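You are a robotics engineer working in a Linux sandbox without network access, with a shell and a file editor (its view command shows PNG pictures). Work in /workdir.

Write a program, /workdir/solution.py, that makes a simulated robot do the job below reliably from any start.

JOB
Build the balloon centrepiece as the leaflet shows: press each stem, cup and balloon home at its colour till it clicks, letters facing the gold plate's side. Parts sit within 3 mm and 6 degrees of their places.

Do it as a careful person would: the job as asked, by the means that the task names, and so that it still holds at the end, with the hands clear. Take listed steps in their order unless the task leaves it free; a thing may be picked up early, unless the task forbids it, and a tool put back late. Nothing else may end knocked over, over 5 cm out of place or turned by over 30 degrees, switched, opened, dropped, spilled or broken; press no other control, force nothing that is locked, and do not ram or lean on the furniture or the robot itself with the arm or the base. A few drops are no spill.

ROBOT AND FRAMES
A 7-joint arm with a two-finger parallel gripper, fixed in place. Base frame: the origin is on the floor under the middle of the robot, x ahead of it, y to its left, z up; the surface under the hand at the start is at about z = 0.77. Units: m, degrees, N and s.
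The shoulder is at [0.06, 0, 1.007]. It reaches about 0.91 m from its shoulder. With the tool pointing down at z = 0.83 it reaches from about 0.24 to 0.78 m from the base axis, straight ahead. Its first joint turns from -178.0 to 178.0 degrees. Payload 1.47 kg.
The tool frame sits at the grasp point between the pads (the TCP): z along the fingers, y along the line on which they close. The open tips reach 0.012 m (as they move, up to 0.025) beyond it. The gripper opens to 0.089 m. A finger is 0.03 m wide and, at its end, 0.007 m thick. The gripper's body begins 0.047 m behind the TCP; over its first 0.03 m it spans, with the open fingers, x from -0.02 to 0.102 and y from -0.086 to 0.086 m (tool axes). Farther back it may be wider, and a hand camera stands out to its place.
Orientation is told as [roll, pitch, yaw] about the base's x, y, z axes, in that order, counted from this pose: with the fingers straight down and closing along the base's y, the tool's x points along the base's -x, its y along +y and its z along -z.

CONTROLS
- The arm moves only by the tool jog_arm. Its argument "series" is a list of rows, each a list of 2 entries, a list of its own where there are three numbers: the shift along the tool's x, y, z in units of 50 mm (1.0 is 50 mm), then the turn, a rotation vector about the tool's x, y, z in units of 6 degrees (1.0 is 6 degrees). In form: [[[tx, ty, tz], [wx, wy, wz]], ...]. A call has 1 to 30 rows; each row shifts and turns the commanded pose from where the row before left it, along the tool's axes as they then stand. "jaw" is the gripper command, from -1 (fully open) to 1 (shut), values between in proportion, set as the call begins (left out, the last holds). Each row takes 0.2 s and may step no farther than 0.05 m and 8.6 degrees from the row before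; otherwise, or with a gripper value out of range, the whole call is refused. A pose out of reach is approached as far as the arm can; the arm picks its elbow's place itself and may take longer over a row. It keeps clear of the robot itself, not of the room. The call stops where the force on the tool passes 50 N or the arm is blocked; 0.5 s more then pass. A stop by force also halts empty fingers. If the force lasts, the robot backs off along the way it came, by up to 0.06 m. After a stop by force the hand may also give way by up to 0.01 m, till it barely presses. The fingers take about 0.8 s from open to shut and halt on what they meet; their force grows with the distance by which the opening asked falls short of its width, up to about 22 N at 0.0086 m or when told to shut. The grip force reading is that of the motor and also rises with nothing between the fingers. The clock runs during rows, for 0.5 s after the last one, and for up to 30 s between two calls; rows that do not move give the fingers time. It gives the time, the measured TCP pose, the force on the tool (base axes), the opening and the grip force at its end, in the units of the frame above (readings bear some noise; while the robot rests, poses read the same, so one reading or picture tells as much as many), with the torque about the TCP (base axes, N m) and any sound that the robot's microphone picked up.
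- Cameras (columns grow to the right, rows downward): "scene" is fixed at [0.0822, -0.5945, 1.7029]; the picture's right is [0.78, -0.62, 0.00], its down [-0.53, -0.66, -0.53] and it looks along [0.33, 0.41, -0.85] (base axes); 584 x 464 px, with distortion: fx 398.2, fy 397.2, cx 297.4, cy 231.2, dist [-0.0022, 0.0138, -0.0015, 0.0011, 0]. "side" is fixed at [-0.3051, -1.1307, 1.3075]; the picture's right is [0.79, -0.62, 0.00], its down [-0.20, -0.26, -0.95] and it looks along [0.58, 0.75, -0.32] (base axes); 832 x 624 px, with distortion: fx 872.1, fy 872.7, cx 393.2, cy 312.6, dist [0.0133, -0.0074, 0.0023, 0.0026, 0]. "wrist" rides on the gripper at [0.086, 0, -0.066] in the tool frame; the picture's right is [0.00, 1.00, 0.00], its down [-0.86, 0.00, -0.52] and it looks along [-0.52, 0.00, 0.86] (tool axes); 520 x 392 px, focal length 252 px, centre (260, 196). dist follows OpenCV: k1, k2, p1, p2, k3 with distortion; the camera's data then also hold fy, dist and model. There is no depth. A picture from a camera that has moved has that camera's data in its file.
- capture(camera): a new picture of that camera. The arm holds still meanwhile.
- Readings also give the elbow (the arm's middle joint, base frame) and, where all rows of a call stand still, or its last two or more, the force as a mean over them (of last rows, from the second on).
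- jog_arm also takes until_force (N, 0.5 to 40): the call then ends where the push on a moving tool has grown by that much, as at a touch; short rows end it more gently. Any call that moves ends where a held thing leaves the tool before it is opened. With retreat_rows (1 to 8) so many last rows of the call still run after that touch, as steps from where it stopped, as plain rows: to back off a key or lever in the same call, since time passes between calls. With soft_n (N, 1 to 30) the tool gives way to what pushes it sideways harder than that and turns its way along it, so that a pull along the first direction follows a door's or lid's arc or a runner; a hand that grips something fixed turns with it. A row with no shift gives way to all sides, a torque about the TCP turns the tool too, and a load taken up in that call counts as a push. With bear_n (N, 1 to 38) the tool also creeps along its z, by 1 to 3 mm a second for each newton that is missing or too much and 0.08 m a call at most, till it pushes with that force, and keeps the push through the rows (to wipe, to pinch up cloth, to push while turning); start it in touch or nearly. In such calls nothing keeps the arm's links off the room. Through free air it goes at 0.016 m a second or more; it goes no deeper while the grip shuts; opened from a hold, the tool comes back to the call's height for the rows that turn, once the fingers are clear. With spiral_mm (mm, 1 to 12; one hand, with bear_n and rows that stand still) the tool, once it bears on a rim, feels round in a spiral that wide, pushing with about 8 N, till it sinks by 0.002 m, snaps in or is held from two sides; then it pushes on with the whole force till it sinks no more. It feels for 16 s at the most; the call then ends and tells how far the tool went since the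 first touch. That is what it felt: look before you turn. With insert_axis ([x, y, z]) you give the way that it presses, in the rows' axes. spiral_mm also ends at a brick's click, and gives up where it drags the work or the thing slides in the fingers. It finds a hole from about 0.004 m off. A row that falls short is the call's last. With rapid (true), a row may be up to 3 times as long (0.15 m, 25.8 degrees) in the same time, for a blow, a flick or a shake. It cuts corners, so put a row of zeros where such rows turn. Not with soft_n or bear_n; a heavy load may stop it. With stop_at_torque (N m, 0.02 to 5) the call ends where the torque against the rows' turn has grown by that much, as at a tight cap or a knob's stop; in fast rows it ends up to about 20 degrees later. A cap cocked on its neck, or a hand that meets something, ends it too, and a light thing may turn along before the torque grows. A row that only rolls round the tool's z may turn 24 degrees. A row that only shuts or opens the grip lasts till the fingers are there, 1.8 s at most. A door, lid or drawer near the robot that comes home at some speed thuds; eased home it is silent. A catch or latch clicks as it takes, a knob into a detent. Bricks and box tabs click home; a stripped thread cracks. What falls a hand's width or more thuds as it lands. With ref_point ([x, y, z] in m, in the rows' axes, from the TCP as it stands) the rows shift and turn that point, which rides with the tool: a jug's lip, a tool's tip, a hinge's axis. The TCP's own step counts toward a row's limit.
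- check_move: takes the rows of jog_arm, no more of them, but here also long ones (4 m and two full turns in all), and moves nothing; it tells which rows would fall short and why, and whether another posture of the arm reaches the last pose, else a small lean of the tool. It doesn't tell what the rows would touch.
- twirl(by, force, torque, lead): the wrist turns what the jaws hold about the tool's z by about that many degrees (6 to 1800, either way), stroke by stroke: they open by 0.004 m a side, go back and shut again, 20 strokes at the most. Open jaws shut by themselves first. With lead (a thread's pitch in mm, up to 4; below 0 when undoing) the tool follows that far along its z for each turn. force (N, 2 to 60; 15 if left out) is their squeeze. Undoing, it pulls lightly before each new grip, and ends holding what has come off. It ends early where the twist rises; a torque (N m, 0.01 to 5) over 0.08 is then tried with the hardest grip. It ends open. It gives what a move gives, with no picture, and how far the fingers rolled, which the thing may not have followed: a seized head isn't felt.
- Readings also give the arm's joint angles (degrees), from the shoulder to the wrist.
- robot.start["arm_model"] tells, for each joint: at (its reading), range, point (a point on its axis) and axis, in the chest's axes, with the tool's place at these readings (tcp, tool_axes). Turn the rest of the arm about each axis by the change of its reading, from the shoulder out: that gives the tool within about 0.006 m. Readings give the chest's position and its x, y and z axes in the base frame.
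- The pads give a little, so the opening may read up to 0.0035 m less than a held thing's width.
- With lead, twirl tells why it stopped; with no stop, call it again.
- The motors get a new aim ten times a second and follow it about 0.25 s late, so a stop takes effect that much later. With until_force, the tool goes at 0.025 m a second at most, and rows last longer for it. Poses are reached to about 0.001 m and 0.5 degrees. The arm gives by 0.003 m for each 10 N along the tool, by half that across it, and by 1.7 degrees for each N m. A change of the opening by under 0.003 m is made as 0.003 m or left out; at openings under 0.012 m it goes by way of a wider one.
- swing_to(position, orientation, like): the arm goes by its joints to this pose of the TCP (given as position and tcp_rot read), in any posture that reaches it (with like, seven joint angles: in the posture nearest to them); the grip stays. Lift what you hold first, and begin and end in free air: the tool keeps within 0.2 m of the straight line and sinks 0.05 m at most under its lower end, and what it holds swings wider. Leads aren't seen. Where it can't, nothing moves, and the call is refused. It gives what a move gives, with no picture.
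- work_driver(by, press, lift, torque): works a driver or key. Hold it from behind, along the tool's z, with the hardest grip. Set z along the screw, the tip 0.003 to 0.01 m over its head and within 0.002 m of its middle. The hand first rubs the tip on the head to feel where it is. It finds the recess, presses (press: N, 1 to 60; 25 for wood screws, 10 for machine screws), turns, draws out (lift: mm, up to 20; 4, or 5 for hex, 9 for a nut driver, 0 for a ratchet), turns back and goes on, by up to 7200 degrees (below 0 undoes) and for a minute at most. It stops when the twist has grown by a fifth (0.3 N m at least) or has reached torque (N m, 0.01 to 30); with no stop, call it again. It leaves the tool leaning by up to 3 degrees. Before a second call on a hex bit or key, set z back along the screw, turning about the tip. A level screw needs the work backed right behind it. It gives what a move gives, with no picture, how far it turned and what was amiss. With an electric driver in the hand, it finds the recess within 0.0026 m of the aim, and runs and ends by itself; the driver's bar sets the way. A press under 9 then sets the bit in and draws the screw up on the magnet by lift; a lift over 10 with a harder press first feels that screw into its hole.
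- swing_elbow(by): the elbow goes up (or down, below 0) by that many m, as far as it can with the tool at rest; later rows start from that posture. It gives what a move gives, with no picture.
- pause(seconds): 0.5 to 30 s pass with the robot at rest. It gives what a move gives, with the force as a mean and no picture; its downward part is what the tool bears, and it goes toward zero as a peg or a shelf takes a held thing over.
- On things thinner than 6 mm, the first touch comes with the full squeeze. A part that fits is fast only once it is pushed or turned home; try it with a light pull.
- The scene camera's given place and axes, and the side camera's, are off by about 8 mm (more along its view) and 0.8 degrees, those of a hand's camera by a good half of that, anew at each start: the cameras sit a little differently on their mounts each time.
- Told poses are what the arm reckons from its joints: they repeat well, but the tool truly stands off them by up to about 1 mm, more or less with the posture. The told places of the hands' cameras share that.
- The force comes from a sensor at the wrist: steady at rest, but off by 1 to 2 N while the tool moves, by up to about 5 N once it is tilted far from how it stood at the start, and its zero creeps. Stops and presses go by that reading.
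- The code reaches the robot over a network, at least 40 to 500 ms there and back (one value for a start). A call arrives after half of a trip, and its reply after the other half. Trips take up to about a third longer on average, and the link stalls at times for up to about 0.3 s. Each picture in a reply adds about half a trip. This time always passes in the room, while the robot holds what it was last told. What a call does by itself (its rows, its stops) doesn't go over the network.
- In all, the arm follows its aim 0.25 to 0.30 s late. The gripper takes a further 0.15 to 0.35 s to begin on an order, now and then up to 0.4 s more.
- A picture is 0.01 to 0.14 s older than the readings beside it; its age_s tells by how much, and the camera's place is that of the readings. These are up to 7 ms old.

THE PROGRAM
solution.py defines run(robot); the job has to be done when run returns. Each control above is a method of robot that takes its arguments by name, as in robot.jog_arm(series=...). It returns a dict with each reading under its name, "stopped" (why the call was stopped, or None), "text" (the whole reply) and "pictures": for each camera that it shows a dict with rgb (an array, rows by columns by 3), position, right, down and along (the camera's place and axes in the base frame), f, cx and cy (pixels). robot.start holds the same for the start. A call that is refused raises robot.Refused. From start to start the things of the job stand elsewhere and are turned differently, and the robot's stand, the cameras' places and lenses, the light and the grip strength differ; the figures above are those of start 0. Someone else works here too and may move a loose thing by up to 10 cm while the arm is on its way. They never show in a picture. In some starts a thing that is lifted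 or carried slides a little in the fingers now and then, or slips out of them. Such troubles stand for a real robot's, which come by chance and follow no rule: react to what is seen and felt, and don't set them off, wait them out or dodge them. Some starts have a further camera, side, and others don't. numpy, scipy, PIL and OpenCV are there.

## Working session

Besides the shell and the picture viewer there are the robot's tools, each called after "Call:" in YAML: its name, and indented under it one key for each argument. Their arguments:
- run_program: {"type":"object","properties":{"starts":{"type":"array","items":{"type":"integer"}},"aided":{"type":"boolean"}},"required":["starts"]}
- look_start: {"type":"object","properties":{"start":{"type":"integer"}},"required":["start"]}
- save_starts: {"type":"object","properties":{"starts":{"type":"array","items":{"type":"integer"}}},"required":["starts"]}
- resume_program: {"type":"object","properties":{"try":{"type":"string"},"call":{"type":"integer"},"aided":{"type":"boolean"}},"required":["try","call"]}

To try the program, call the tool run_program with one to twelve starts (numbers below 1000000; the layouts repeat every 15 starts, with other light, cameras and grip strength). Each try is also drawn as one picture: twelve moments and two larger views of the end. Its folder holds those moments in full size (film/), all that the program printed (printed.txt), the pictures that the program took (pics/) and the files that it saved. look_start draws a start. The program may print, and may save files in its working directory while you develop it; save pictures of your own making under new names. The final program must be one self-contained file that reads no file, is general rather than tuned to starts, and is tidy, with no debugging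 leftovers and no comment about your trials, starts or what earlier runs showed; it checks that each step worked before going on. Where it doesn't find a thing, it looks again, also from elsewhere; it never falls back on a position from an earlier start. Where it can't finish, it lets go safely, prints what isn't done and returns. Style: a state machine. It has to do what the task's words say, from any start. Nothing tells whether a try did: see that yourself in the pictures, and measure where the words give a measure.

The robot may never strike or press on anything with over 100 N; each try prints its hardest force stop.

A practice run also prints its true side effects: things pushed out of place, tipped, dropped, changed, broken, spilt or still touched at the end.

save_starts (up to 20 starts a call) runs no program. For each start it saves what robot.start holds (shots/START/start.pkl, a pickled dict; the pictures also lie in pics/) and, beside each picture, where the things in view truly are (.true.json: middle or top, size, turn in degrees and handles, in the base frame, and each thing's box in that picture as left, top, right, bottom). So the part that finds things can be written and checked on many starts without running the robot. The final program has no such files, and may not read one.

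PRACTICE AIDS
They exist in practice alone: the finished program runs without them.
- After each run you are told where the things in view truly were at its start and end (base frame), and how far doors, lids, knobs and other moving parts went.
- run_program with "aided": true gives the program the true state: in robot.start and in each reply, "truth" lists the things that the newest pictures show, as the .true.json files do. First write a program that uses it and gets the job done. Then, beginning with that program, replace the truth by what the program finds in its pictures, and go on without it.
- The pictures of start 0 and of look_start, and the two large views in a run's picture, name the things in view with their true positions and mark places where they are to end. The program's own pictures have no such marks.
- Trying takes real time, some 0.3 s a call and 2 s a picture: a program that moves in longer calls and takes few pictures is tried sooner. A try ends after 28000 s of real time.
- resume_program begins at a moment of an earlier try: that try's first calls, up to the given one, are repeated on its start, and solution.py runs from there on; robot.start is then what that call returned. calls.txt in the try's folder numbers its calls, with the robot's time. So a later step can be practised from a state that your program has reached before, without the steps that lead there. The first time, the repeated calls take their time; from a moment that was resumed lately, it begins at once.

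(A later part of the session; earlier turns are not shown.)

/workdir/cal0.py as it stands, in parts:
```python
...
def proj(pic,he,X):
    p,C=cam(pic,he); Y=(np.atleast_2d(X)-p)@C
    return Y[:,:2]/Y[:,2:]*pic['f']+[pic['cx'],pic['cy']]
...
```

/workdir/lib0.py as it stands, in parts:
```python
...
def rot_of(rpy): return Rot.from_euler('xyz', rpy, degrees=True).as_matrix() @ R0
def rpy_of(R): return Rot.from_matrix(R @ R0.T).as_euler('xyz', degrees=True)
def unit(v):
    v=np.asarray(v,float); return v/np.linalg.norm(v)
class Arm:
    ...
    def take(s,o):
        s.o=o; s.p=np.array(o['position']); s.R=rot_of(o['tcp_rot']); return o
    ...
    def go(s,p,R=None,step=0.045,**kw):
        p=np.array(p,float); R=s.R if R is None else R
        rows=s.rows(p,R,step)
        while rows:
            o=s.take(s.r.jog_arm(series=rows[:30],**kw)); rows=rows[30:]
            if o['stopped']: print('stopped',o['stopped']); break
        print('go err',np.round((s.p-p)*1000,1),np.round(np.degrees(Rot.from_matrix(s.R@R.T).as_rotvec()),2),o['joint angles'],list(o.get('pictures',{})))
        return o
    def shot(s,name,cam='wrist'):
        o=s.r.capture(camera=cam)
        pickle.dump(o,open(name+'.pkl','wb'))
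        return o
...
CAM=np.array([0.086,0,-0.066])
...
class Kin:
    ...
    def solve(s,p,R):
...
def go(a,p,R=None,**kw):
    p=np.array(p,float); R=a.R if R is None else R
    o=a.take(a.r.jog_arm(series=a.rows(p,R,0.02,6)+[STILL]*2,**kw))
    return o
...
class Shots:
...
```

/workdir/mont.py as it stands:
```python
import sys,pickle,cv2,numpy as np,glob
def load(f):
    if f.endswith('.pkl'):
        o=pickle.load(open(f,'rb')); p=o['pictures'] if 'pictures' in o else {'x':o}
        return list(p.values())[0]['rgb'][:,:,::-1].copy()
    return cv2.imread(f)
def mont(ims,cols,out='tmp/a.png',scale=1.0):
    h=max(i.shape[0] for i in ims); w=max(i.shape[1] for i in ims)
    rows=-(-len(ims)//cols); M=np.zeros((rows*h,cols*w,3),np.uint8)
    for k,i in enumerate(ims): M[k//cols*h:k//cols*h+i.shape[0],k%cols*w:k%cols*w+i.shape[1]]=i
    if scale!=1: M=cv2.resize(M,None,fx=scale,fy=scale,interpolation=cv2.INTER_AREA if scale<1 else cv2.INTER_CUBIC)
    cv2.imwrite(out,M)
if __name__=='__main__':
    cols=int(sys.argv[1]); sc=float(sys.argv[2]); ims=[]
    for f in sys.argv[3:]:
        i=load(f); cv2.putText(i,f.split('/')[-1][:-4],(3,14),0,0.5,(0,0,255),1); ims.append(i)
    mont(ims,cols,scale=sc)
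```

Call:
resume_program:
  try: "010_start0"
  call: 149
  aided: true

```text
start 0: the program ran to its end; ended at 350 s after 45 calls; force stops 0; side effects: none; picture: runs/011_start0/film.png
truly, at the start (base frame, m): balloon weight middle [0.504, -0.076, 0.787], turned -86.0 degrees; pink balloon stem middle [0.407, 0.281, 0.785], turned 34.0 degrees; orange balloon stem middle [0.457, 0.17, 0.831], turned -90.0 degrees; teal balloon stem middle [0.457, 0.33, 0.853], turned -90.0 degrees; purple balloon stem middle [0.457, 0.25, 0.831], turned -90.0 degrees; blue balloon stem middle [0.513, 0.21, 0.777], turned 161.0 degrees; pink balloon cup middle [0.367, 0.21, 0.796], turned -90.0 degrees; orange balloon cup middle [0.305, 0.357, 0.78], turned 154.0 degrees; teal balloon cup middle [0.374, 0.139, 0.786], turned -104.0 degrees; purple balloon cup middle [0.367, 0.29, 0.796], turned -90.0 degrees; blue balloon cup middle [0.367, 0.25, 0.796], turned -90.0 degrees; pink foil balloon middle [0.548, -0.457, 0.793], turned 130.0 degrees; orange foil balloon middle [0.366, -0.512, 0.79], turned -8.0 degrees; teal foil balloon middle [0.641, -0.453, 0.788], turned 23.0 degrees; purple foil balloon middle [0.341, -0.267, 0.788], turned -147.0 degrees; blue foil balloon middle [0.41, -0.394, 0.832], turned -87.0 degrees
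truly, at the end (base frame, m): balloon weight middle [0.504, -0.076, 0.787], turned -86.0 degrees; pink balloon stem middle [0.407, 0.281, 0.785], turned 34.0 degrees; orange balloon stem middle [0.457, 0.17, 0.831], turned -90.0 degrees; teal balloon stem middle [0.457, 0.33, 0.853], turned -90.0 degrees; purple balloon stem middle [0.509, -0.154, 0.839], turned -94.0 degrees; blue balloon stem middle [0.513, 0.21, 0.777], turned 161.0 degrees; pink balloon cup middle [0.367, 0.21, 0.796], turned -90.0 degrees; orange balloon cup middle [0.305, 0.357, 0.78], turned 154.0 degrees; teal balloon cup middle [0.374, 0.139, 0.786], turned -104.0 degrees; purple balloon cup middle [0.509, -0.154, 0.895], turned -79.0 degrees; blue balloon cup middle [0.367, 0.25, 0.796], turned -90.0 degrees; pink foil balloon middle [0.548, -0.457, 0.793], turned 131.0 degrees; orange foil balloon middle [0.366, -0.512, 0.79], turned -8.0 degrees; teal foil balloon middle [0.641, -0.453, 0.788], turned 23.0 degrees; purple foil balloon middle [0.509, -0.154, 0.947], turned -85.0 degrees; blue foil balloon middle [0.36, 0.0, 0.824], turned 180.0 degrees
0836   ([0.51, -0.154, 0.962], -85.0, 1)
 [0.5056, -0.1543, 0.9711] [-0.3, -0.5, -0.2] 0.0836   ([0.51, -0.154, 0.959], -86.0, 1)
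 [0.5055, -0.1545, 0.9687] [-0.6, -0.5, 0.1] 0.0836   ([0.51, -0.154, 0.956], -86.0, 0)
 [0.5055, -0.1546, 0.9653] [-0.4, -0.5, -0.1] 0.0836   ([0.51, -0.154, 0.953], -86.0, 1)
 [0.5051, -0.1542, 0.9629] [-0.3, -0.3, -0.2] 0.0836   ([0.509, -0.154, 0.95], -85.0, 0)
 [0.505, -0.1546, 0.96] [-0.5, -0.5, 1.3] 0.0836   ([0.509, -0.154, 0.948], -86.0, 0)
 [0.5054, -0.1547, 0.9599] [-0.9, -0.1, 5.5] 0.0836   ([0.509, -0.154, 0.948], -85.0, 0)
 [0.5052, -0.1545, 0.9598] [-0.3, -0.4, -0.2] 0.0889   ([0.509, -0.154, 0.948], -85.0, 0)
 [0.4499, -0.1585, 1.0148] [-0.2, -0.4, -0.2] 0.0889   ([0.509, -0.154, 0.948], -85.0, 0)
swing [ -19.   -1.    0.   98.    0.   83. -113.] [-11.1, -0.4, -7.8, 97.4, -0.1, 83.2, -112.9] [0.6 0.1 0.2] 316.8 None
 [0.5084, -0.154, 0.9656] [0.0, 0.1, -0.2] 0.0361   ([0.509, -0.154, 0.948], -85.0, 0)
 [0.5087, -0.1539, 0.9659] [0.2, 0.1, -0.2] 0.0361   ([0.509, -0.154, 0.948], -76.0, 0)
 [0.5088, -0.1538, 0.9656] [0.0, 0.3, 1.6] 0.0361   ([0.509, -0.154, 0.948], -76.0, 0)
 [0.5086, -0.1542, 0.9656] [0.1, 1.0, 3.7] 0.0361   ([0.509, -0.154, 0.948], -76.0, 0)
 [0.5092, -0.154, 0.9655] [-0.7, 0.7, 5.0] 0.0361   ([0.509, -0.154, 0.948], -76.0, 0)
 [0.5092, -0.1543, 0.9655] [-1.0, 1.3, 7.0] 0.0361   ([0.509, -0.154, 0.948], -76.0, 0)
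 [0.5096, -0.1542, 0.9655] [-1.7, 1.1, 8.8] 0.0361   ([0.51, -0.154, 0.948], -76.0, 0)
 [0.5096, -0.1542, 0.9655] [-1.8, 1.2, 8.6] 0.0361   ([0.51, -0.154, 0.948], -76.0, 0)
 [0.51, -0.1543, 0.9652] [-2.5, 1.3, 11.6] 0.0361   ([0.51, -0.155, 0.947], -76.0, 0)
 [0.5096, -0.1543, 0.9653] [-1.9, 1.4, 11.5] 0.0361   ([0.51, -0.154, 0.947], -76.0, 0)
 [0.5097, -0.1542, 0.9651] [-1.7, 1.9, 12.8] 0.0361   ([0.51, -0.154, 0.947], -76.0, 0)
 [0.5095, -0.154, 0.9644] [-2.4, 2.0, 13.4] 0.0361  {'heard': 'snap'} ([0.51, -0.154, 0.947], -76.0, 0)
 [0.509, -0.1537, 0.9644] [-0.2, 1.2, 5.2] 0.0356   ([0.509, -0.154, 0.947], -76.0, 0)
 [0.5088, -0.1536, 0.9642] [0.0, 0.0, -0.4] 0.0495   ([0.509, -0.154, 0.947], -76.0, 0)
 [0.5089, -0.1536, 0.9644] [0.0, -0.1, -0.2] 0.0361   ([0.509, -0.154, 0.947], -76.0, 0)
 [0.5093, -0.1537, 0.9644] [-0.9, 1.2, 4.5] 0.0361   ([0.509, -0.154, 0.947], -85.0, 0)
[0.13, 0.06, 0.02] ([0.509, -0.154, 0.895], -79.0, 0) ([0.509, -0.154, 0.839], -94.0, 0)
 [0.5092, -0.1536, 0.9644] [0.0, 0.0, -0.2] 0.0495   ([0.509, -0.154, 0.947], -85.0, 0)
([0.504, -0.076, 0.787], -86.0, 0)
```

```bash
cd /workdir; d=$(ls -d runs/* | tail -1); head -c 1300 $d/printed.txt
```

```text
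 [0.5053, -0.1544, 0.992] [-0.3, -0.5, -0.1] 0.0836   ([0.512, -0.154, 0.981], -86.0, 12)
 [0.5054, -0.1543, 0.9916] [-0.2, -0.6, -0.2] 0.0836   ([0.514, -0.153, 0.982], -86.0, 23)
 [0.5058, -0.1545, 0.9912] [-0.2, -0.4, 0.0] 0.0836   ([0.51, -0.154, 0.979], -86.0, 1)
 [0.5053, -0.1545, 0.9801] [-0.2, -0.4, -0.3] 0.0836   ([0.51, -0.154, 0.968], -86.0, 1)
 [0.5055, -0.1546, 0.9766] [-0.3, -0.4, -0.5] 0.0836   ([0.509, -0.154, 0.964], -86.0, 1)
 [0.5055, -0.1543, 0.9743] [-0.2, -0.4, -0.3] 0.0836   ([0.51, -0.154, 0.962], -85.0, 1)
 [0.5056, -0.1543, 0.9711] [-0.3, -0.5, -0.2] 0.0836   ([0.51, -0.154, 0.959], -86.0, 1)
 [0.5055, -0.1545, 0.9687] [-0.6, -0.5, 0.1] 0.0836   ([0.51, -0.154, 0.956], -86.0, 0)
 [0.5055, -0.1546, 0.9653] [-0.4, -0.5, -0.1] 0.0836   ([0.51, -0.154, 0.953], -86.0, 1)
 [0.5051, -0.1542, 0.9629] [-0.3, -0.3, -0.2] 0.0836   ([0.509, -0.154, 0.95], -85.0, 0)
 [0.505, -0.1546, 0.96] [-0.5, -0.5, 1.3] 0.0836   ([0.509, -0.154, 0.948], -86.0, 0)
 [0.5054, -0.1547, 0.9599] [-0.9, -0.1, 5.5] 0.0836   ([0.509, -0.154, 0.948], -85.0, 0)
 [0.5052, -0.1545, 0.9598] [-0.3, -0.4, -0.2] 0.0889   ([0.509, -0.154, 0.948], -85.0, 0)
 [0.4499, -0.1585, 1.0148] [-0.2, -0.4, -0.2] 0.0889   ([0.509, -0.154, 0.948], -85.0, 0)
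swing [ -19.   -1.    0.   98.    0.   83. -113.] [-1
```

```bash
cd /workdir; for r in 004 006 008; do stat -c '%y %n' runs/${r}_start0/solution.py runs/${r}_start0/film.png; done; python3 - <<'EOF'
import pickle,glob
seen={}
for f in glob.glob('runs/*/*.pkl'):
    o=pickle.load(open(f,'rb'))
    for t in o.get('truth',[]):
        if 'balloon' not in t['name']: seen[t['name']]=t
print(seen)
EOF
cat > ortho.py <<'EOF'
from cal0 import *
from mont import mont
he=np.load('he0.npy')
def ortho(f,c,yaw,half,z,res=0.0004):
    pic=pickle.load(open(f,'rb'))['pictures']['wrist']
    n=[int(h/res) for h in half]
    u,v=np.meshgrid(np.arange(-n[0],n[0])*res,np.arange(-n[1],n[1])*res)
    ex=np.array([np.cos(np.radians(yaw)),np.sin(np.radians(yaw))]); ey=np.array([-ex[1],ex[0]])
    X=np.array(c)+u[...,None]*ex-v[...,None]*ey
    uv=proj(pic,he,np.c_[X.reshape(-1,2),np.full(u.size,z)]).reshape(*u.shape,2).astype(np.float32)
    im=cv2.remap(pic['rgb'][:,:,::-1].copy(),uv[...,0],uv[...,1],cv2.INTER_CUBIC)
    for k in range(-20,21):
        p=int(round(k*0.02/res))
        for j in range(-20,21):
            q=int(round(j*0.02/res)); cv2.circle(im,(n[0]+p,n[1]+q),2 if j%5==0 and k%5==0 else 1,(255,0,0) if j%5==0 and k%5==0 else (0,0,255),-1)
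    return im
if __name__=='__main__':
    dz=-0.0013
    ims=[ortho('runs/004_start0/s16.pkl',(0.407,0.25),-90,(0.15,0.15),z+dz) for z in (0.778,0.796)]
    ims+=[ortho('runs/004_start0/b10.pkl',(0.41,-0.394),-87,(0.15,0.15),z+dz) for z in (0.778,0.798)]
    mont(ims,2)
EOF
python3 ortho.py
```

```text
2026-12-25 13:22:36.675952468 +0000 runs/004_start0/solution.py
1970-01-01 00:00:00.000000000 +0000 runs/004_start0/film.png
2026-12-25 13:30:36.077148964 +0000 runs/006_start0/solution.py
1970-01-01 00:00:00.000000000 +0000 runs/006_start0/film.png
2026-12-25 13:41:21.266188726 +0000 runs/008_start0/solution.py
1970-01-01 00:00:00.000000000 +0000 runs/008_start0/film.png
{'leaflet': {'name': 'leaflet', 'centre': [0.668, -0.045, 0.903], 'size': [0.42, 0.193, 0.265], 'yaw': -90.0, 'tilt': 0, 'foot_top_z': [0.77, 1.035]}}
```

View /workdir/tmp/a.png

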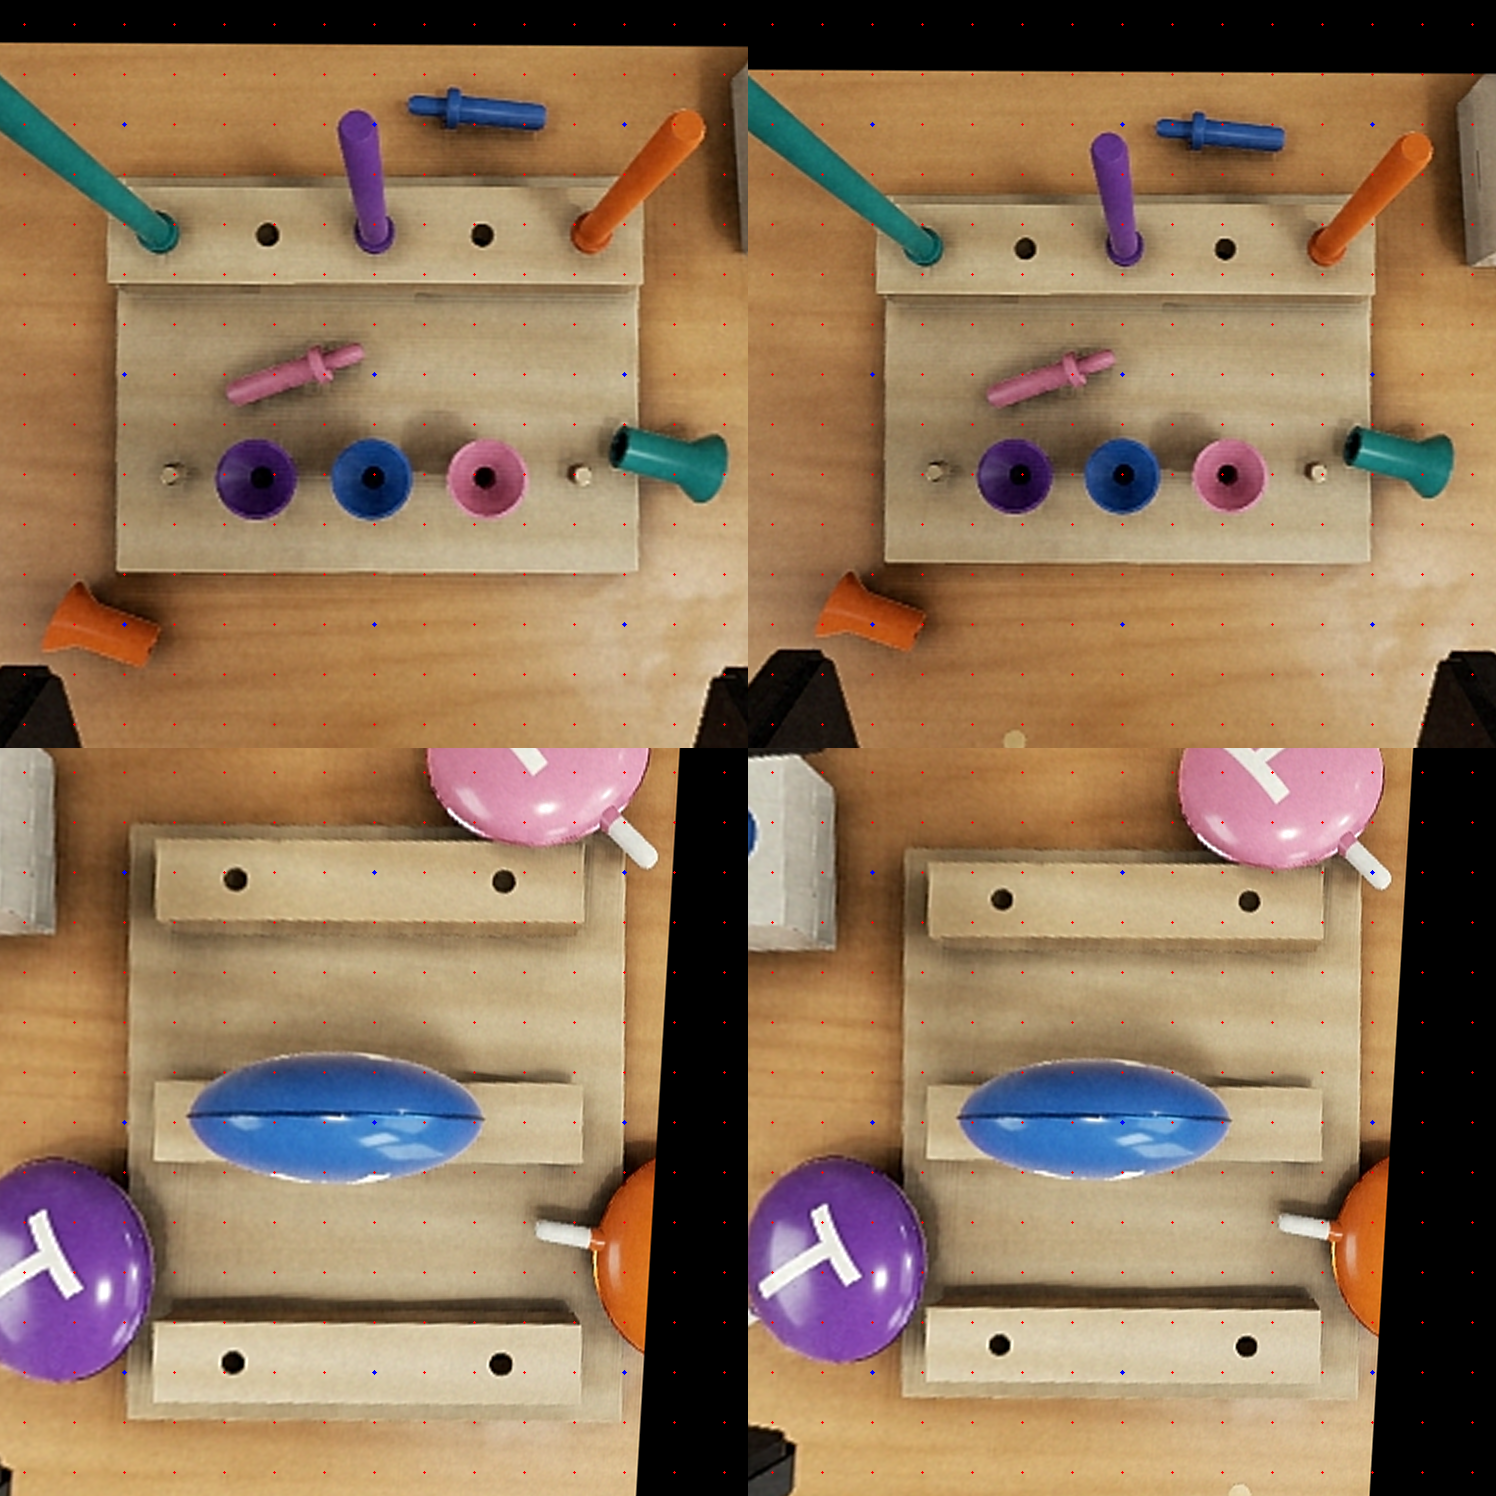

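```bash
cd /workdir; cat > solution.py <<'EOF'
import sys; sys.path.insert(0,'/workdir')
from lib0 import *
def run(robot):
    a=Arm(robot); shot=Shots(a); k=Kin(robot.start)
    T={t['name']:t for t in robot.start['truth']}
    def sw(p,R):
        q=k.solve(np.array(p,float),R)
        if q is None: return False
        try: a.take(robot.swing_to(position=list(map(float,p)),orientation=list(rpy_of(R)),like=list(np.degrees(q))))
        except robot.Refused as e: print('refused',e); return False
        return True
    def view(tag,tgt,dist,yaw,pitch):
        R=rot_of([0,pitch,yaw]); d=unit([-0.40,0,0.92])
        p=np.array(tgt)-R@d*dist-R@CAM
        if sw(p,R):
            o=shot(tag); T.update({t['name']:t for t in o['truth']})
    go(a,[min(a.p[0],0.42),a.p[1],1.12])
    R=rot_of([0,38,180])
    for y in (0.33,0.1,-0.13,-0.36):
        if sw(np.array([0.45,y,1.22])-R@CAM,R): o=shot('h'); T.update({t['name']:t for t in o['truth']})
    W=np.array(T['balloon weight']['centre'])+Z*0.017
    for d,yaw,pitch in ((0.3,180,45),(0.27,180,20),(0.32,100,25),(0.32,90,-5),(0.32,260,25),(0.32,270,-5)): view('w',W,d,yaw,pitch)
    S=np.array(T['purple balloon stem']['centre']); y=np.radians(T['purple balloon stem']['yaw']); S=S-0.05*np.array([-np.sin(y),np.cos(y),0]); S[2]=0.78
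    view('s',S,0.33,180,28); view('s',S+[0,-0.02,0],0.33,270,0); view('s',S,0.33,200,50)
    sw([0.4,0,1.12],rot_of([0,20,180]))
    P=np.array([t['centre'] for n,t in T.items() if 'foil' in n]); B=(P.min(0)+P.max(0))/2; B[2]=0.79
    view('b',B,0.38,170,32); view('b',B,0.38,120,45); view('b',B+[0.05,0,0],0.35,180,55); view('b',B-[0.05,0,0],0.35,90,5)
    pickle.dump(T,open('T.pkl','wb')); pickle.dump(robot.start,open('start.pkl','wb'))
EOF
```

```text
(no output)
```

Call:
run_program:
  starts: [1,2,4,6,8,10,12,14]
  aided: true

```text
start 1: the program ran to its end; ended at 63 s after 32 calls; force stops 0; side effects: none; picture: runs/012_start1/film.png
truly, at the start (base frame, m): balloon weight middle [0.454, -0.117, 0.787], turned -81.0 degrees; pink balloon stem middle [0.464, 0.274, 0.808], turned -75.0 degrees; orange balloon stem middle [0.494, 0.158, 0.831], turned -75.0 degrees; teal balloon stem middle [0.454, 0.312, 0.853], turned -75.0 degrees; purple balloon stem middle [0.474, 0.235, 0.831], turned -75.0 degrees; blue balloon stem middle [0.434, 0.161, 0.785], turned 122.0 degrees; pink balloon cup middle [0.397, 0.174, 0.796], turned -75.0 degrees; orange balloon cup middle [0.367, 0.29, 0.796], turned -75.0 degrees; teal balloon cup middle [0.407, 0.135, 0.796], turned -75.0 degrees; purple balloon cup middle [0.377, 0.251, 0.796], turned -75.0 degrees; blue balloon cup middle [0.387, 0.212, 0.796], turned -75.0 degrees; pink foil balloon middle [0.495, -0.383, 0.832], turned -89.0 degrees; orange foil balloon middle [0.39, -0.55, 0.791], turned 9.0 degrees; teal foil balloon middle [0.735, -0.43, 0.788], turned -160.0 degrees; purple foil balloon middle [0.35, -0.349, 0.803], turned -167.0 degrees; blue foil balloon middle [0.406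, -0.435, 0.832], turned -89.0 degrees
truly, at the end (base frame, m): balloon weight middle [0.454, -0.117, 0.787], turned -81.0 degrees; pink balloon stem middle [0.464, 0.274, 0.808], turned -75.0 degrees; orange balloon stem middle [0.494, 0.158, 0.831], turned -75.0 degrees; teal balloon stem middle [0.454, 0.312, 0.853], turned -75.0 degrees; purple balloon stem middle [0.474, 0.235, 0.831], turned -75.0 degrees; blue balloon stem middle [0.434, 0.161, 0.785], turned 122.0 degrees; pink balloon cup middle [0.397, 0.174, 0.796], turned -75.0 degrees; orange balloon cup middle [0.367, 0.29, 0.796], turned -75.0 degrees; teal balloon cup middle [0.407, 0.135, 0.796], turned -75.0 degrees; purple balloon cup middle [0.377, 0.251, 0.796], turned -75.0 degrees; blue balloon cup middle [0.387, 0.212, 0.796], turned -75.0 degrees; pink foil balloon middle [0.495, -0.383, 0.832], turned -89.0 degrees; orange foil balloon middle [0.39, -0.55, 0.791], turned 9.0 degrees; teal foil balloon middle [0.735, -0.43, 0.788], turned -160.0 degrees; purple foil balloon middle [0.35, -0.349, 0.803], turned -167.0 degrees; blue foil balloon middle [0.406, -0.435, 0.832], turned -89.0 degrees

start 2: the program ran to its end; ended at 60 s after 36 calls; force stops 0; side effects: none; picture: runs/012_start2/film.png
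truly, at the start (base frame, m): balloon weight middle [0.658, 0.016, 0.787], turned -76.0 degrees; pink balloon stem middle [0.622, 0.404, 0.785], turned 168.0 degrees; orange balloon stem middle [0.657, 0.27, 0.831], turned -90.0 degrees; teal balloon stem middle [0.657, 0.43, 0.853], turned -90.0 degrees; purple balloon stem middle [0.657, 0.35, 0.831], turned -90.0 degrees; blue balloon stem middle [0.605, 0.275, 0.785], turned -141.0 degrees; pink balloon cup middle [0.532, 0.308, 0.788], turned 157.0 degrees; orange balloon cup middle [0.549, 0.447, 0.786], turned -16.0 degrees; teal balloon cup middle [0.565, 0.216, 0.78], turned -90.0 degrees; purple balloon cup middle [0.522, 0.388, 0.785], turned -152.0 degrees; blue balloon cup middle [0.567, 0.35, 0.796], turned -90.0 degrees; pink foil balloon middle [0.689, -0.243, 0.832], turned -89.0 degrees; orange foil balloon middle [0.506, -0.348, 0.832], turned -89.0 degrees; teal foil balloon middle [0.824, -0.389, 0.788], turned 15.0 degrees; purple foil balloon middle [0.505, -0.248, 0.832], turned -89.0 degrees; blue foil balloon middle [0.655, -0.254, 0.821], turned -62.0 degrees
truly, at the end (base frame, m): balloon weight middle [0.658, 0.016, 0.787], turned -76.0 degrees; pink balloon stem middle [0.622, 0.404, 0.785], turned 168.0 degrees; orange balloon stem middle [0.657, 0.27, 0.831], turned -90.0 degrees; teal balloon stem middle [0.657, 0.43, 0.853], turned -90.0 degrees; purple balloon stem middle [0.657, 0.35, 0.831], turned -90.0 degrees; blue balloon stem middle [0.605, 0.275, 0.785], turned -141.0 degrees; pink balloon cup middle [0.532, 0.308, 0.788], turned 157.0 degrees; orange balloon cup middle [0.549, 0.447, 0.786], turned -16.0 degrees; teal balloon cup middle [0.565, 0.216, 0.78],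 turned -90.0 degrees; purple balloon cup middle [0.522, 0.388, 0.785], turned -152.0 degrees; blue balloon cup middle [0.567, 0.35, 0.796], turned -90.0 degrees; pink foil balloon middle [0.689, -0.243, 0.832], turned -89.0 degrees; orange foil balloon middle [0.506, -0.348, 0.832], turned -89.0 degrees; teal foil balloon middle [0.824, -0.389, 0.788], turned 15.0 degrees; purple foil balloon middle [0.505, -0.248, 0.832], turned -89.0 degrees; blue foil balloon middle [0.655, -0.254, 0.821], turned -62.0 degrees

start 4: the program ran to its end; ended at 53 s after 34 calls; force stops 0; side effects: none; picture: runs/012_start4/film.png
truly, at the start (base frame, m): balloon weight middle [0.606, -0.106, 0.787], turned -93.0 degrees; pink balloon stem middle [0.643, 0.273, 0.777], turned 0.0 degrees; orange balloon stem middle [0.603, 0.131, 0.831], turned -86.0 degrees; teal balloon stem middle [0.592, 0.29, 0.853], turned -86.0 degrees; purple balloon stem middle [0.597, 0.211, 0.831], turned -86.0 degrees; blue balloon stem middle [0.569, 0.17, 0.785], turned 13.0 degrees; pink balloon cup middle [0.51, 0.165, 0.796], turned -86.0 degrees; orange balloon cup middle [0.478, 0.304, 0.787], turned 167.0 degrees; teal balloon cup middle [0.513, 0.125, 0.796], turned -86.0 degrees; purple balloon cup middle [0.505, 0.244, 0.796], turned -86.0 degrees; blue balloon cup middle [0.508, 0.205, 0.796], turned -86.0 degrees; pink foil balloon middle [0.647, -0.39, 0.832], turned -90.0 degrees; orange foil balloon middle [0.511, -0.551, 0.792], turned -20.0 degrees; teal foil balloon middle [0.601, -0.55, 0.793], turned -1.0 degrees; purple foil balloon middle [0.526, -0.436, 0.828], turned -105.0 degrees; blue foil balloon middle [0.562, -0.441, 0.832], turned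 -96.0 degrees
truly, at the end (base frame, m): balloon weight middle [0.606, -0.106, 0.787], turned -93.0 degrees; pink balloon stem middle [0.643, 0.273, 0.777], turned 0.0 degrees; orange balloon stem middle [0.603, 0.131, 0.831], turned -86.0 degrees; teal balloon stem middle [0.592, 0.29, 0.853], turned -86.0 degrees; purple balloon stem middle [0.597, 0.211, 0.831], turned -86.0 degrees; blue balloon stem middle [0.569, 0.17, 0.785], turned 13.0 degrees; pink balloon cup middle [0.51, 0.165, 0.796], turned -86.0 degrees; orange balloon cup middle [0.478, 0.304, 0.787], turned 167.0 degrees; teal balloon cup middle [0.513, 0.125, 0.796], turned -86.0 degrees; purple balloon cup middle [0.505, 0.244, 0.796], turned -86.0 degrees; blue balloon cup middle [0.508, 0.205, 0.796], turned -86.0 degrees; pink foil balloon middle [0.647, -0.39, 0.832], turned -90.0 degrees; orange foil balloon middle [0.511, -0.551, 0.792], turned -20.0 degrees; teal foil balloon middle [0.601, -0.55, 0.793], turned -1.0 degrees; purple foil balloon middle [0.526, -0.436, 0.828], turned -105.0 degrees; blue foil balloon middle [0.562, -0.441, 0.832], turned -96.0 degrees

start 6: the program ran to its end; ended at 53 s after 36 calls; force stops 0; side effects: none; picture: runs/012_start6/film.png
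truly, at the start (base frame, m): balloon weight middle [0.638, -0.09, 0.787], turned -82.0 degrees; pink balloon stem middle [0.607, 0.29, 0.808], turned -90.0 degrees; orange balloon stem middle [0.607, 0.17, 0.831], turned -90.0 degrees; teal balloon stem middle [0.607, 0.33, 0.853], turned -90.0 degrees; purple balloon stem middle [0.607, 0.25, 0.831], turned -90.0 degrees; blue balloon stem middle [0.607, 0.21, 0.808], turned -90.0 degrees; pink balloon cup middle [0.568, 0.201, 0.788], turned 4.0 degrees; orange balloon cup middle [0.569, 0.38, 0.78], turned 90.0 degrees; teal balloon cup middle [0.489, 0.094, 0.78], turned 73.0 degrees; purple balloon cup middle [0.517, 0.29, 0.796], turned -90.0 degrees; blue balloon cup middle [0.517, 0.25, 0.796], turned -90.0 degrees; pink foil balloon middle [0.647, -0.34, 0.832], turned -90.0 degrees; orange foil balloon middle [0.494, -0.503, 0.791], turned -5.0 degrees; teal foil balloon middle [0.663, -0.515, 0.788], turned -137.0 degrees; purple foil balloon middle [0.467, -0.34, 0.832], turned -90.0 degrees; blue foil balloon middle [0.622, -0.408, 0.811], turned 103.0 degrees
truly, at the end (base frame, m): balloon weight middle [0.638, -0.09, 0.787], turned -82.0 degrees; pink balloon stem middle [0.607, 0.29, 0.808], turned -90.0 degrees; orange balloon stem middle [0.607, 0.17, 0.831], turned -90.0 degrees; teal balloon stem middle [0.607, 0.33, 0.853], turned -90.0 degrees; purple balloon stem middle [0.607, 0.25, 0.831], turned -90.0 degrees; blue balloon stem middle [0.607, 0.21, 0.808], turned -90.0 degrees; pink balloon cup middle [0.568, 0.201, 0.788], turned 4.0 degrees; orange balloon cup middle [0.569, 0.38, 0.78], turned 90.0 degrees; teal balloon cup middle [0.489, 0.094, 0.78], turned 73.0 degrees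; purple balloon cup middle [0.517, 0.29, 0.796], turned -90.0 degrees; blue balloon cup middle [0.517, 0.25, 0.796], turned -90.0 degrees; pink foil balloon middle [0.647, -0.34, 0.832], turned -90.0 degrees; orange foil balloon middle [0.494, -0.503, 0.791], turned -5.0 degrees; teal foil balloon middle [0.663, -0.515, 0.788], turned -137.0 degrees; purple foil balloon middle [0.467, -0.34, 0.832], turned -90.0 degrees; blue foil balloon middle [0.622, -0.408, 0.811], turned 103.0 degrees

start 8: the program ran to its end; ended at 53 s after 34 calls; force stops 0; side effects: none; picture: runs/012_start8/film.png
truly, at the start (base frame, m): balloon weight middle [0.432, -0.019, 0.787], turned -94.0 degrees; pink balloon stem middle [0.416, 0.349, 0.785], turned 144.0 degrees; orange balloon stem middle [0.45, 0.228, 0.831], turned -89.0 degrees; teal balloon stem middle [0.448, 0.388, 0.853], turned -89.0 degrees; purple balloon stem middle [0.449, 0.308, 0.831], turned -89.0 degrees; blue balloon stem middle [0.412, 0.285, 0.785], turned 179.0 degrees; pink balloon cup middle [0.359, 0.267, 0.796], turned -89.0 degrees; orange balloon cup middle [0.366, 0.419, 0.784], turned 92.0 degrees; teal balloon cup middle [0.343, 0.192, 0.786], turned -56.0 degrees; purple balloon cup middle [0.358, 0.347, 0.796], turned -89.0 degrees; blue balloon cup middle [0.359, 0.307, 0.796], turned -89.0 degrees; pink foil balloon middle [0.73, -0.323, 0.788], turned -52.0 degrees; orange foil balloon middle [0.278, -0.436, 0.79], turned -115.0 degrees; teal foil balloon middle [0.751, -0.445, 0.788], turned -19.0 degrees; purple foil balloon middle [0.283, -0.166, 0.788], turned 167.0 degrees; blue foil balloon middle [0.46, -0.305, 0.807], turned 4.0 degrees
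truly, at the end (base frame, m): balloon weight middle [0.432, -0.019, 0.787], turned -94.0 degrees; pink balloon stem middle [0.416, 0.349, 0.785], turned 144.0 degrees; orange balloon stem middle [0.45, 0.228, 0.831], turned -89.0 degrees; teal balloon stem middle [0.448, 0.388, 0.853], turned -89.0 degrees; purple balloon stem middle [0.449, 0.308, 0.831], turned -89.0 degrees; blue balloon stem middle [0.412, 0.285, 0.785], turned 179.0 degrees; pink balloon cup middle [0.359, 0.267, 0.796], turned -89.0 degrees; orange balloon cup middle [0.366, 0.419, 0.784], turned 92.0 degrees; teal balloon cup middle [0.343, 0.192, 0.786], turned -56.0 degrees; purple balloon cup middle [0.358, 0.347, 0.796], turned -89.0 degrees; blue balloon cup middle [0.359, 0.307, 0.796], turned -89.0 degrees; pink foil balloon middle [0.73, -0.323, 0.788], turned -52.0 degrees; orange foil balloon middle [0.278, -0.436, 0.79], turned -115.0 degrees; teal foil balloon middle [0.751, -0.445, 0.788], turned -19.0 degrees; purple foil balloon middle [0.283, -0.166, 0.788], turned 167.0 degrees; blue foil balloon middle [0.46, -0.305, 0.807], turned 4.0 degrees

start 10: the program ran to its end; ended at 47 s after 34 calls; force stops 0; side effects: none; picture: runs/012_start10/film.png
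truly, at the start (base frame, m): balloon weight middle [0.507, -0.111, 0.787], turned -103.0 degrees; pink balloon stem middle [0.511, 0.246, 0.808], turned -86.0 degrees; orange balloon stem middle [0.519, 0.126, 0.831], turned -86.0 degrees; teal balloon stem middle [0.508, 0.286, 0.853], turned -86.0 degrees; purple balloon stem middle [0.513, 0.206, 0.831], turned -86.0 degrees; blue balloon stem middle [0.516, 0.166, 0.808], turned -86.0 degrees; pink balloon cup middle [0.477, 0.152, 0.788], turned -90.0 degrees; orange balloon cup middle [0.43, 0.306, 0.786], turned 32.0 degrees; teal balloon cup middle [0.381, 0.094, 0.786], turned -164.0 degrees; purple balloon cup middle [0.421, 0.24, 0.796], turned -86.0 degrees; blue balloon cup middle [0.424, 0.2, 0.796], turned -86.0 degrees; pink foil balloon middle [0.547, -0.378, 0.832], turned -84.0 degrees; orange foil balloon middle [0.43, -0.551, 0.793], turned 29.0 degrees; teal foil balloon middle [0.557, -0.477, 0.832], turned -84.0 degrees; purple foil balloon middle [0.435, -0.401, 0.812], turned 107.0 degrees; blue foil balloon middle [0.468, -0.441, 0.832], turned -103.0 degrees
truly, at the end (base frame, m): balloon weight middle [0.507, -0.111, 0.787], turned -103.0 degrees; pink balloon stem middle [0.511, 0.246, 0.808], turned -86.0 degrees; orange balloon stem middle [0.519, 0.126, 0.831], turned -86.0 degrees; teal balloon stem middle [0.508, 0.286, 0.853], turned -86.0 degrees; purple balloon stem middle [0.513, 0.206, 0.831], turned -86.0 degrees; blue balloon stem middle [0.516, 0.166, 0.808], turned -86.0 degrees; pink balloon cup middle [0.477, 0.152, 0.788], turned -90.0 degrees; orange balloon cup middle [0.43, 0.306, 0.786], turned 32.0 degrees; teal balloon cup middle [0.381, 0.094, 0.786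], turned -164.0 degrees; purple balloon cup middle [0.421, 0.24, 0.796], turned -86.0 degrees; blue balloon cup middle [0.424, 0.2, 0.796], turned -86.0 degrees; pink foil balloon middle [0.547, -0.378, 0.832], turned -84.0 degrees; orange foil balloon middle [0.43, -0.551, 0.793], turned 29.0 degrees; teal foil balloon middle [0.557, -0.477, 0.832], turned -84.0 degrees; purple foil balloon middle [0.435, -0.401, 0.812], turned 107.0 degrees; blue foil balloon middle [0.468, -0.441, 0.832], turned -103.0 degrees

start 12: the program ran to its end; ended at 61 s after 36 calls; force stops 0; side effects: none; picture: runs/012_start12/film.png
truly, at the start (base frame, m): balloon weight middle [0.49, 0.09, 0.787], turned -92.0 degrees; pink balloon stem middle [0.498, 0.446, 0.808], turned -89.0 degrees; orange balloon stem middle [0.5, 0.326, 0.831], turned -89.0 degrees; teal balloon stem middle [0.497, 0.486, 0.853], turned -89.0 degrees; purple balloon stem middle [0.498, 0.406, 0.831], turned -89.0 degrees; blue balloon stem middle [0.446, 0.314, 0.784], turned -162.0 degrees; pink balloon cup middle [0.409, 0.364, 0.796], turned -89.0 degrees; orange balloon cup middle [0.407, 0.484, 0.796], turned -89.0 degrees; teal balloon cup middle [0.374, 0.301, 0.788], turned -172.0 degrees; purple balloon cup middle [0.408, 0.444, 0.796], turned -89.0 degrees; blue balloon cup middle [0.408, 0.404, 0.796], turned -89.0 degrees; pink foil balloon middle [0.553, -0.165, 0.832], turned -90.0 degrees; orange foil balloon middle [0.401, -0.349, 0.788], turned -17.0 degrees; teal foil balloon middle [0.602, -0.288, 0.79], turned 111.0 degrees; purple foil balloon middle [0.416, -0.11, 0.795], turned -36.0 degrees; blue foil balloon middle [0.464, -0.215, 0.832], turned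 -90.0 degrees
truly, at the end (base frame, m): balloon weight middle [0.49, 0.09, 0.787], turned -92.0 degrees; pink balloon stem middle [0.498, 0.446, 0.808], turned -89.0 degrees; orange balloon stem middle [0.5, 0.326, 0.831], turned -89.0 degrees; teal balloon stem middle [0.497, 0.486, 0.853], turned -89.0 degrees; purple balloon stem middle [0.498, 0.406, 0.831], turned -89.0 degrees; blue balloon stem middle [0.446, 0.314, 0.784], turned -162.0 degrees; pink balloon cup middle [0.409, 0.364, 0.796], turned -89.0 degrees; orange balloon cup middle [0.407, 0.484, 0.796], turned -89.0 degrees; teal balloon cup middle [0.374, 0.301, 0.788], turned -172.0 degrees; purple balloon cup middle [0.408, 0.444, 0.796], turned -89.0 degrees; blue balloon cup middle [0.408, 0.404, 0.796], turned -89.0 degrees; pink foil balloon middle [0.553, -0.165, 0.832], turned -90.0 degrees; orange foil balloon middle [0.401, -0.349, 0.788], turned -17.0 degrees; teal foil balloon middle [0.602, -0.288, 0.79], turned 111.0 degrees; purple foil balloon middle [0.416, -0.11, 0.795], turned -36.0 degrees; blue foil balloon middle [0.464, -0.215, 0.832], turned -90.0 degrees

start 14: the program ran to its end; ended at 58 s after 36 calls; force stops 0; side effects: none; picture: runs/012_start14/film.png
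truly, at the start (base frame, m): balloon weight middle [0.56, 0.022, 0.787], turned -99.0 degrees; pink balloon stem middle [0.525, 0.373, 0.808], turned -99.0 degrees; orange balloon stem middle [0.507, 0.254, 0.831], turned -99.0 degrees; teal balloon stem middle [0.531, 0.412, 0.853], turned -99.0 degrees; purple balloon stem middle [0.519, 0.333, 0.831], turned -99.0 degrees; blue balloon stem middle [0.513, 0.294, 0.808], turned -99.0 degrees; pink balloon cup middle [0.424, 0.308, 0.796], turned -99.0 degrees; orange balloon cup middle [0.427, 0.46, 0.784], turned 11.0 degrees; teal balloon cup middle [0.418, 0.268, 0.796], turned -99.0 degrees; purple balloon cup middle [0.471, 0.423, 0.788], turned 88.0 degrees; blue balloon cup middle [0.43, 0.347, 0.796], turned -99.0 degrees; pink foil balloon middle [0.601, -0.23, 0.832], turned -85.0 degrees; orange foil balloon middle [0.484, -0.401, 0.793], turned -20.0 degrees; teal foil balloon middle [0.61, -0.33, 0.832], turned -85.0 degrees; purple foil balloon middle [0.457, -0.242, 0.808], turned -157.0 degrees; blue foil balloon middle [0.519, -0.292, 0.832], turned -88.0 degrees
truly, at the end (base frame, m): balloon weight middle [0.56, 0.022, 0.787], turned -99.0 degrees; pink balloon stem middle [0.525, 0.373, 0.808], turned -99.0 degrees; orange balloon stem middle [0.507, 0.254, 0.831], turned -99.0 degrees; teal balloon stem middle [0.531, 0.412, 0.853], turned -99.0 degrees; purple balloon stem middle [0.519, 0.333, 0.831], turned -99.0 degrees; blue balloon stem middle [0.513, 0.294, 0.808], turned -99.0 degrees; pink balloon cup middle [0.424, 0.308, 0.796], turned -99.0 degrees; orange balloon cup middle [0.427, 0.46, 0.784], turned 11.0 degrees; teal balloon cup middle [0.418, 0.268, 0.796], turned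 -99.0 degrees; purple balloon cup middle [0.471, 0.423, 0.788], turned 88.0 degrees; blue balloon cup middle [0.43, 0.347, 0.796], turned -99.0 degrees; pink foil balloon middle [0.601, -0.23, 0.832], turned -85.0 degrees; orange foil balloon middle [0.484, -0.401, 0.793], turned -20.0 degrees; teal foil balloon middle [0.61, -0.33, 0.832], turned -85.0 degrees; purple foil balloon middle [0.457, -0.242, 0.808], turned -157.0 degrees; blue foil balloon middle [0.519, -0.292, 0.832], turned -88.0 degrees
```

```bash
cd /workdir; for d in runs/01[2-9]*; do echo $d $(ls $d/*.pkl | wc -l) $(cat $d/printed.txt | head -3); done
```

```text
runs/012_start1 17
runs/012_start10 18
runs/012_start12 19
runs/012_start14 19
runs/012_start2 19
runs/012_start4 18
runs/012_start6 19
runs/012_start8 18
```

```bash
cd /workdir
python3 mont.py 4 0.8 runs/012_start8/h*.pkl runs/012_start2/h*.pkl runs/012_start4/b*.pkl runs/012_start10/w0[46].pkl runs/012_start10/s1[01].pkl
```

```text
(no output)
```

View /workdir/tmp/a.png

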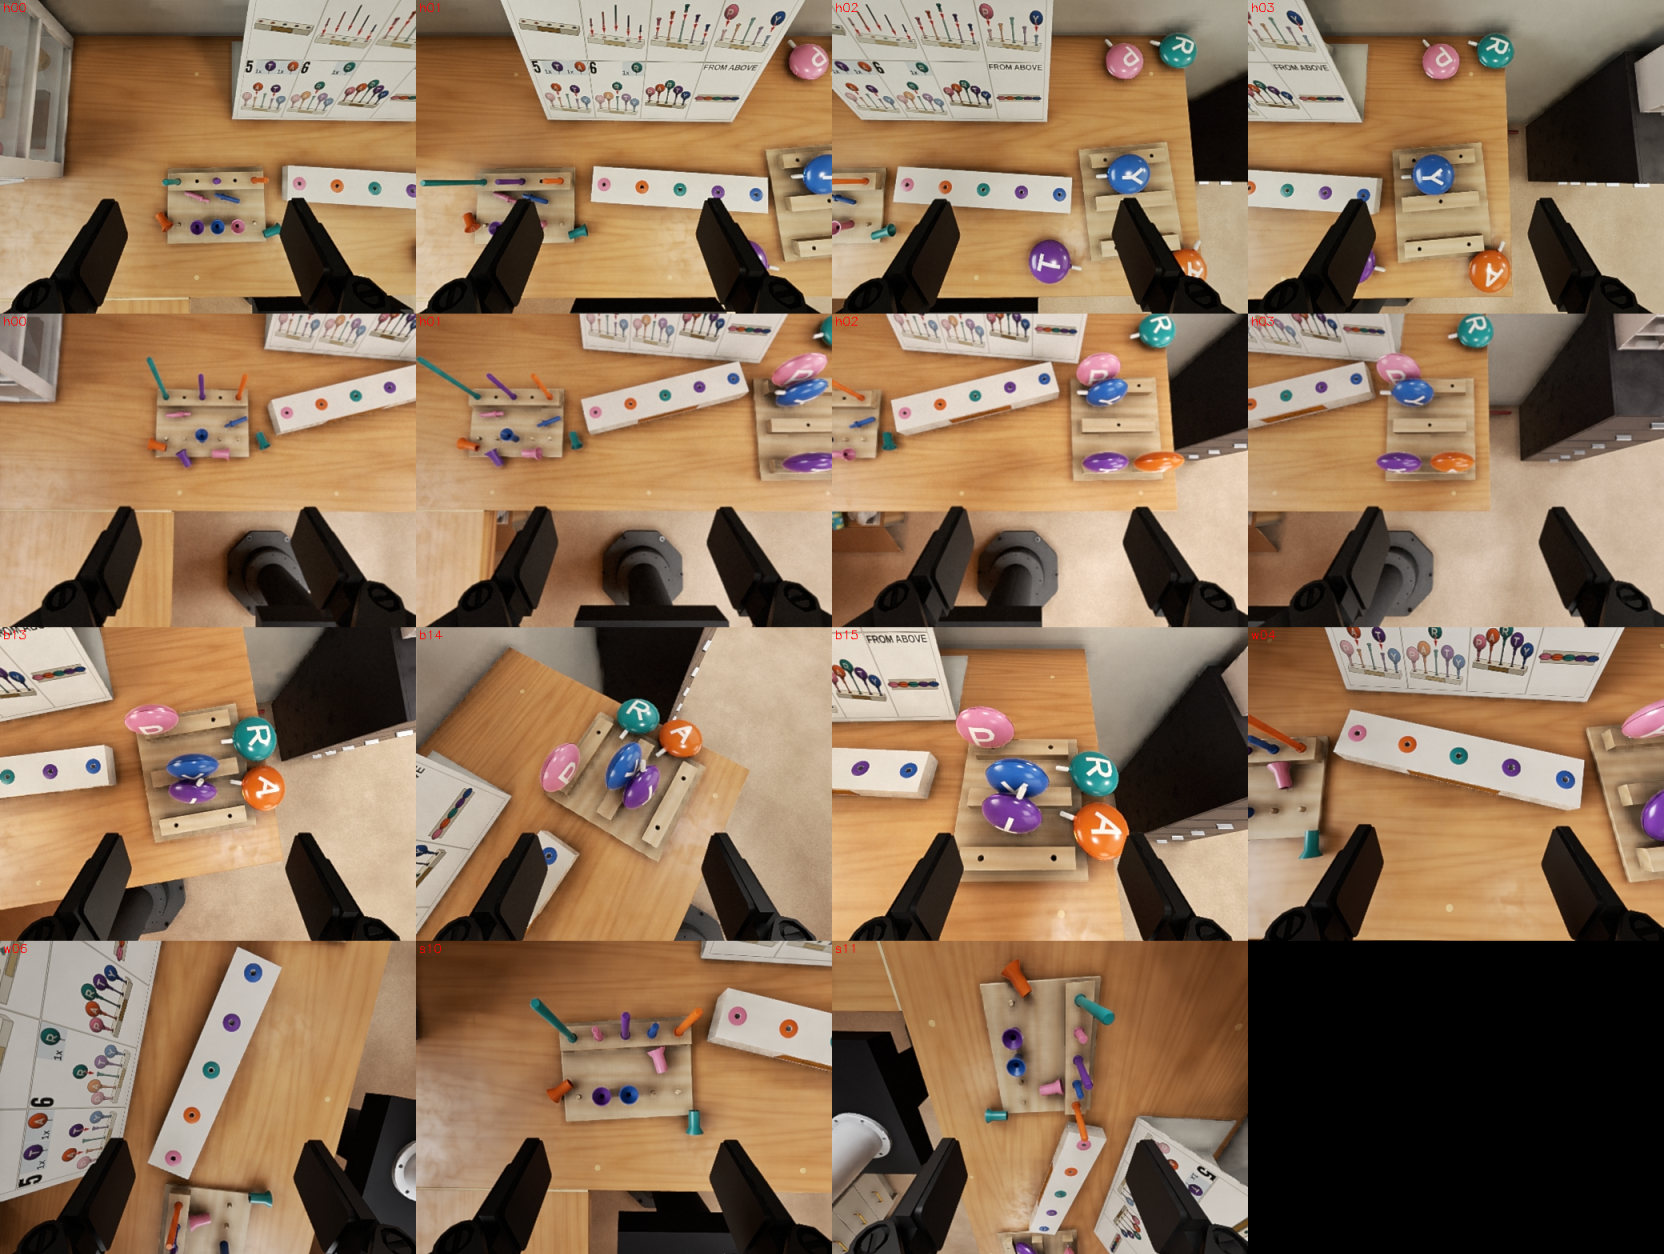

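```bash
cd /workdir; cat > colstat.py <<'EOF'
import pickle,glob,cv2,numpy as np
from mont import *
ims=[]
for s in (1,2,4,6,8,10,12,14):
    H=np.zeros((256,360),np.float32)
    for f in glob.glob(f'runs/012_start{s}/[hwsb][0-9]*.pkl'):
        rgb=pickle.load(open(f,'rb'))['pictures']['wrist']['rgb']
        h=cv2.cvtColor(cv2.GaussianBlur(rgb,(0,0),0.7).astype(np.float32)/255,cv2.COLOR_RGB2HSV)
        m=h[...,2]>0.2
        np.add.at(H,((h[...,1][m]*255).astype(int),((h[...,0][m]+60)%360).astype(int)%360),1)
    H=np.log1p(H)/np.log(3000); im=cv2.applyColorMap((np.clip(H,0,1)*255).astype(np.uint8),cv2.COLORMAP_INFERNO)[::-1].copy()
    im=np.hstack([cv2.resize(im[:,:120],(360,256),interpolation=cv2.INTER_NEAREST),im[:,210:]])
    for h in range(-60,60,20): cv2.putText(im,str(h),((h+60)*3,252),0,0.35,(255,255,255)); cv2.line(im,((h+60)*3,0),((h+60)*3,240),(80,80,80))
    for h in range(150,300,30): cv2.putText(im,str(h),(360+h-150,252),0,0.35,(255,255,255)); cv2.line(im,(360+h-150,0),(360+h-150,240),(80,80,80))
    for v in range(1,5): cv2.line(im,(0,v*51),(510,v*51),(80,80,80))
    ims.append(im)
mont(ims,3)
EOF
python3 colstat.py
```

```text
(no output)
```

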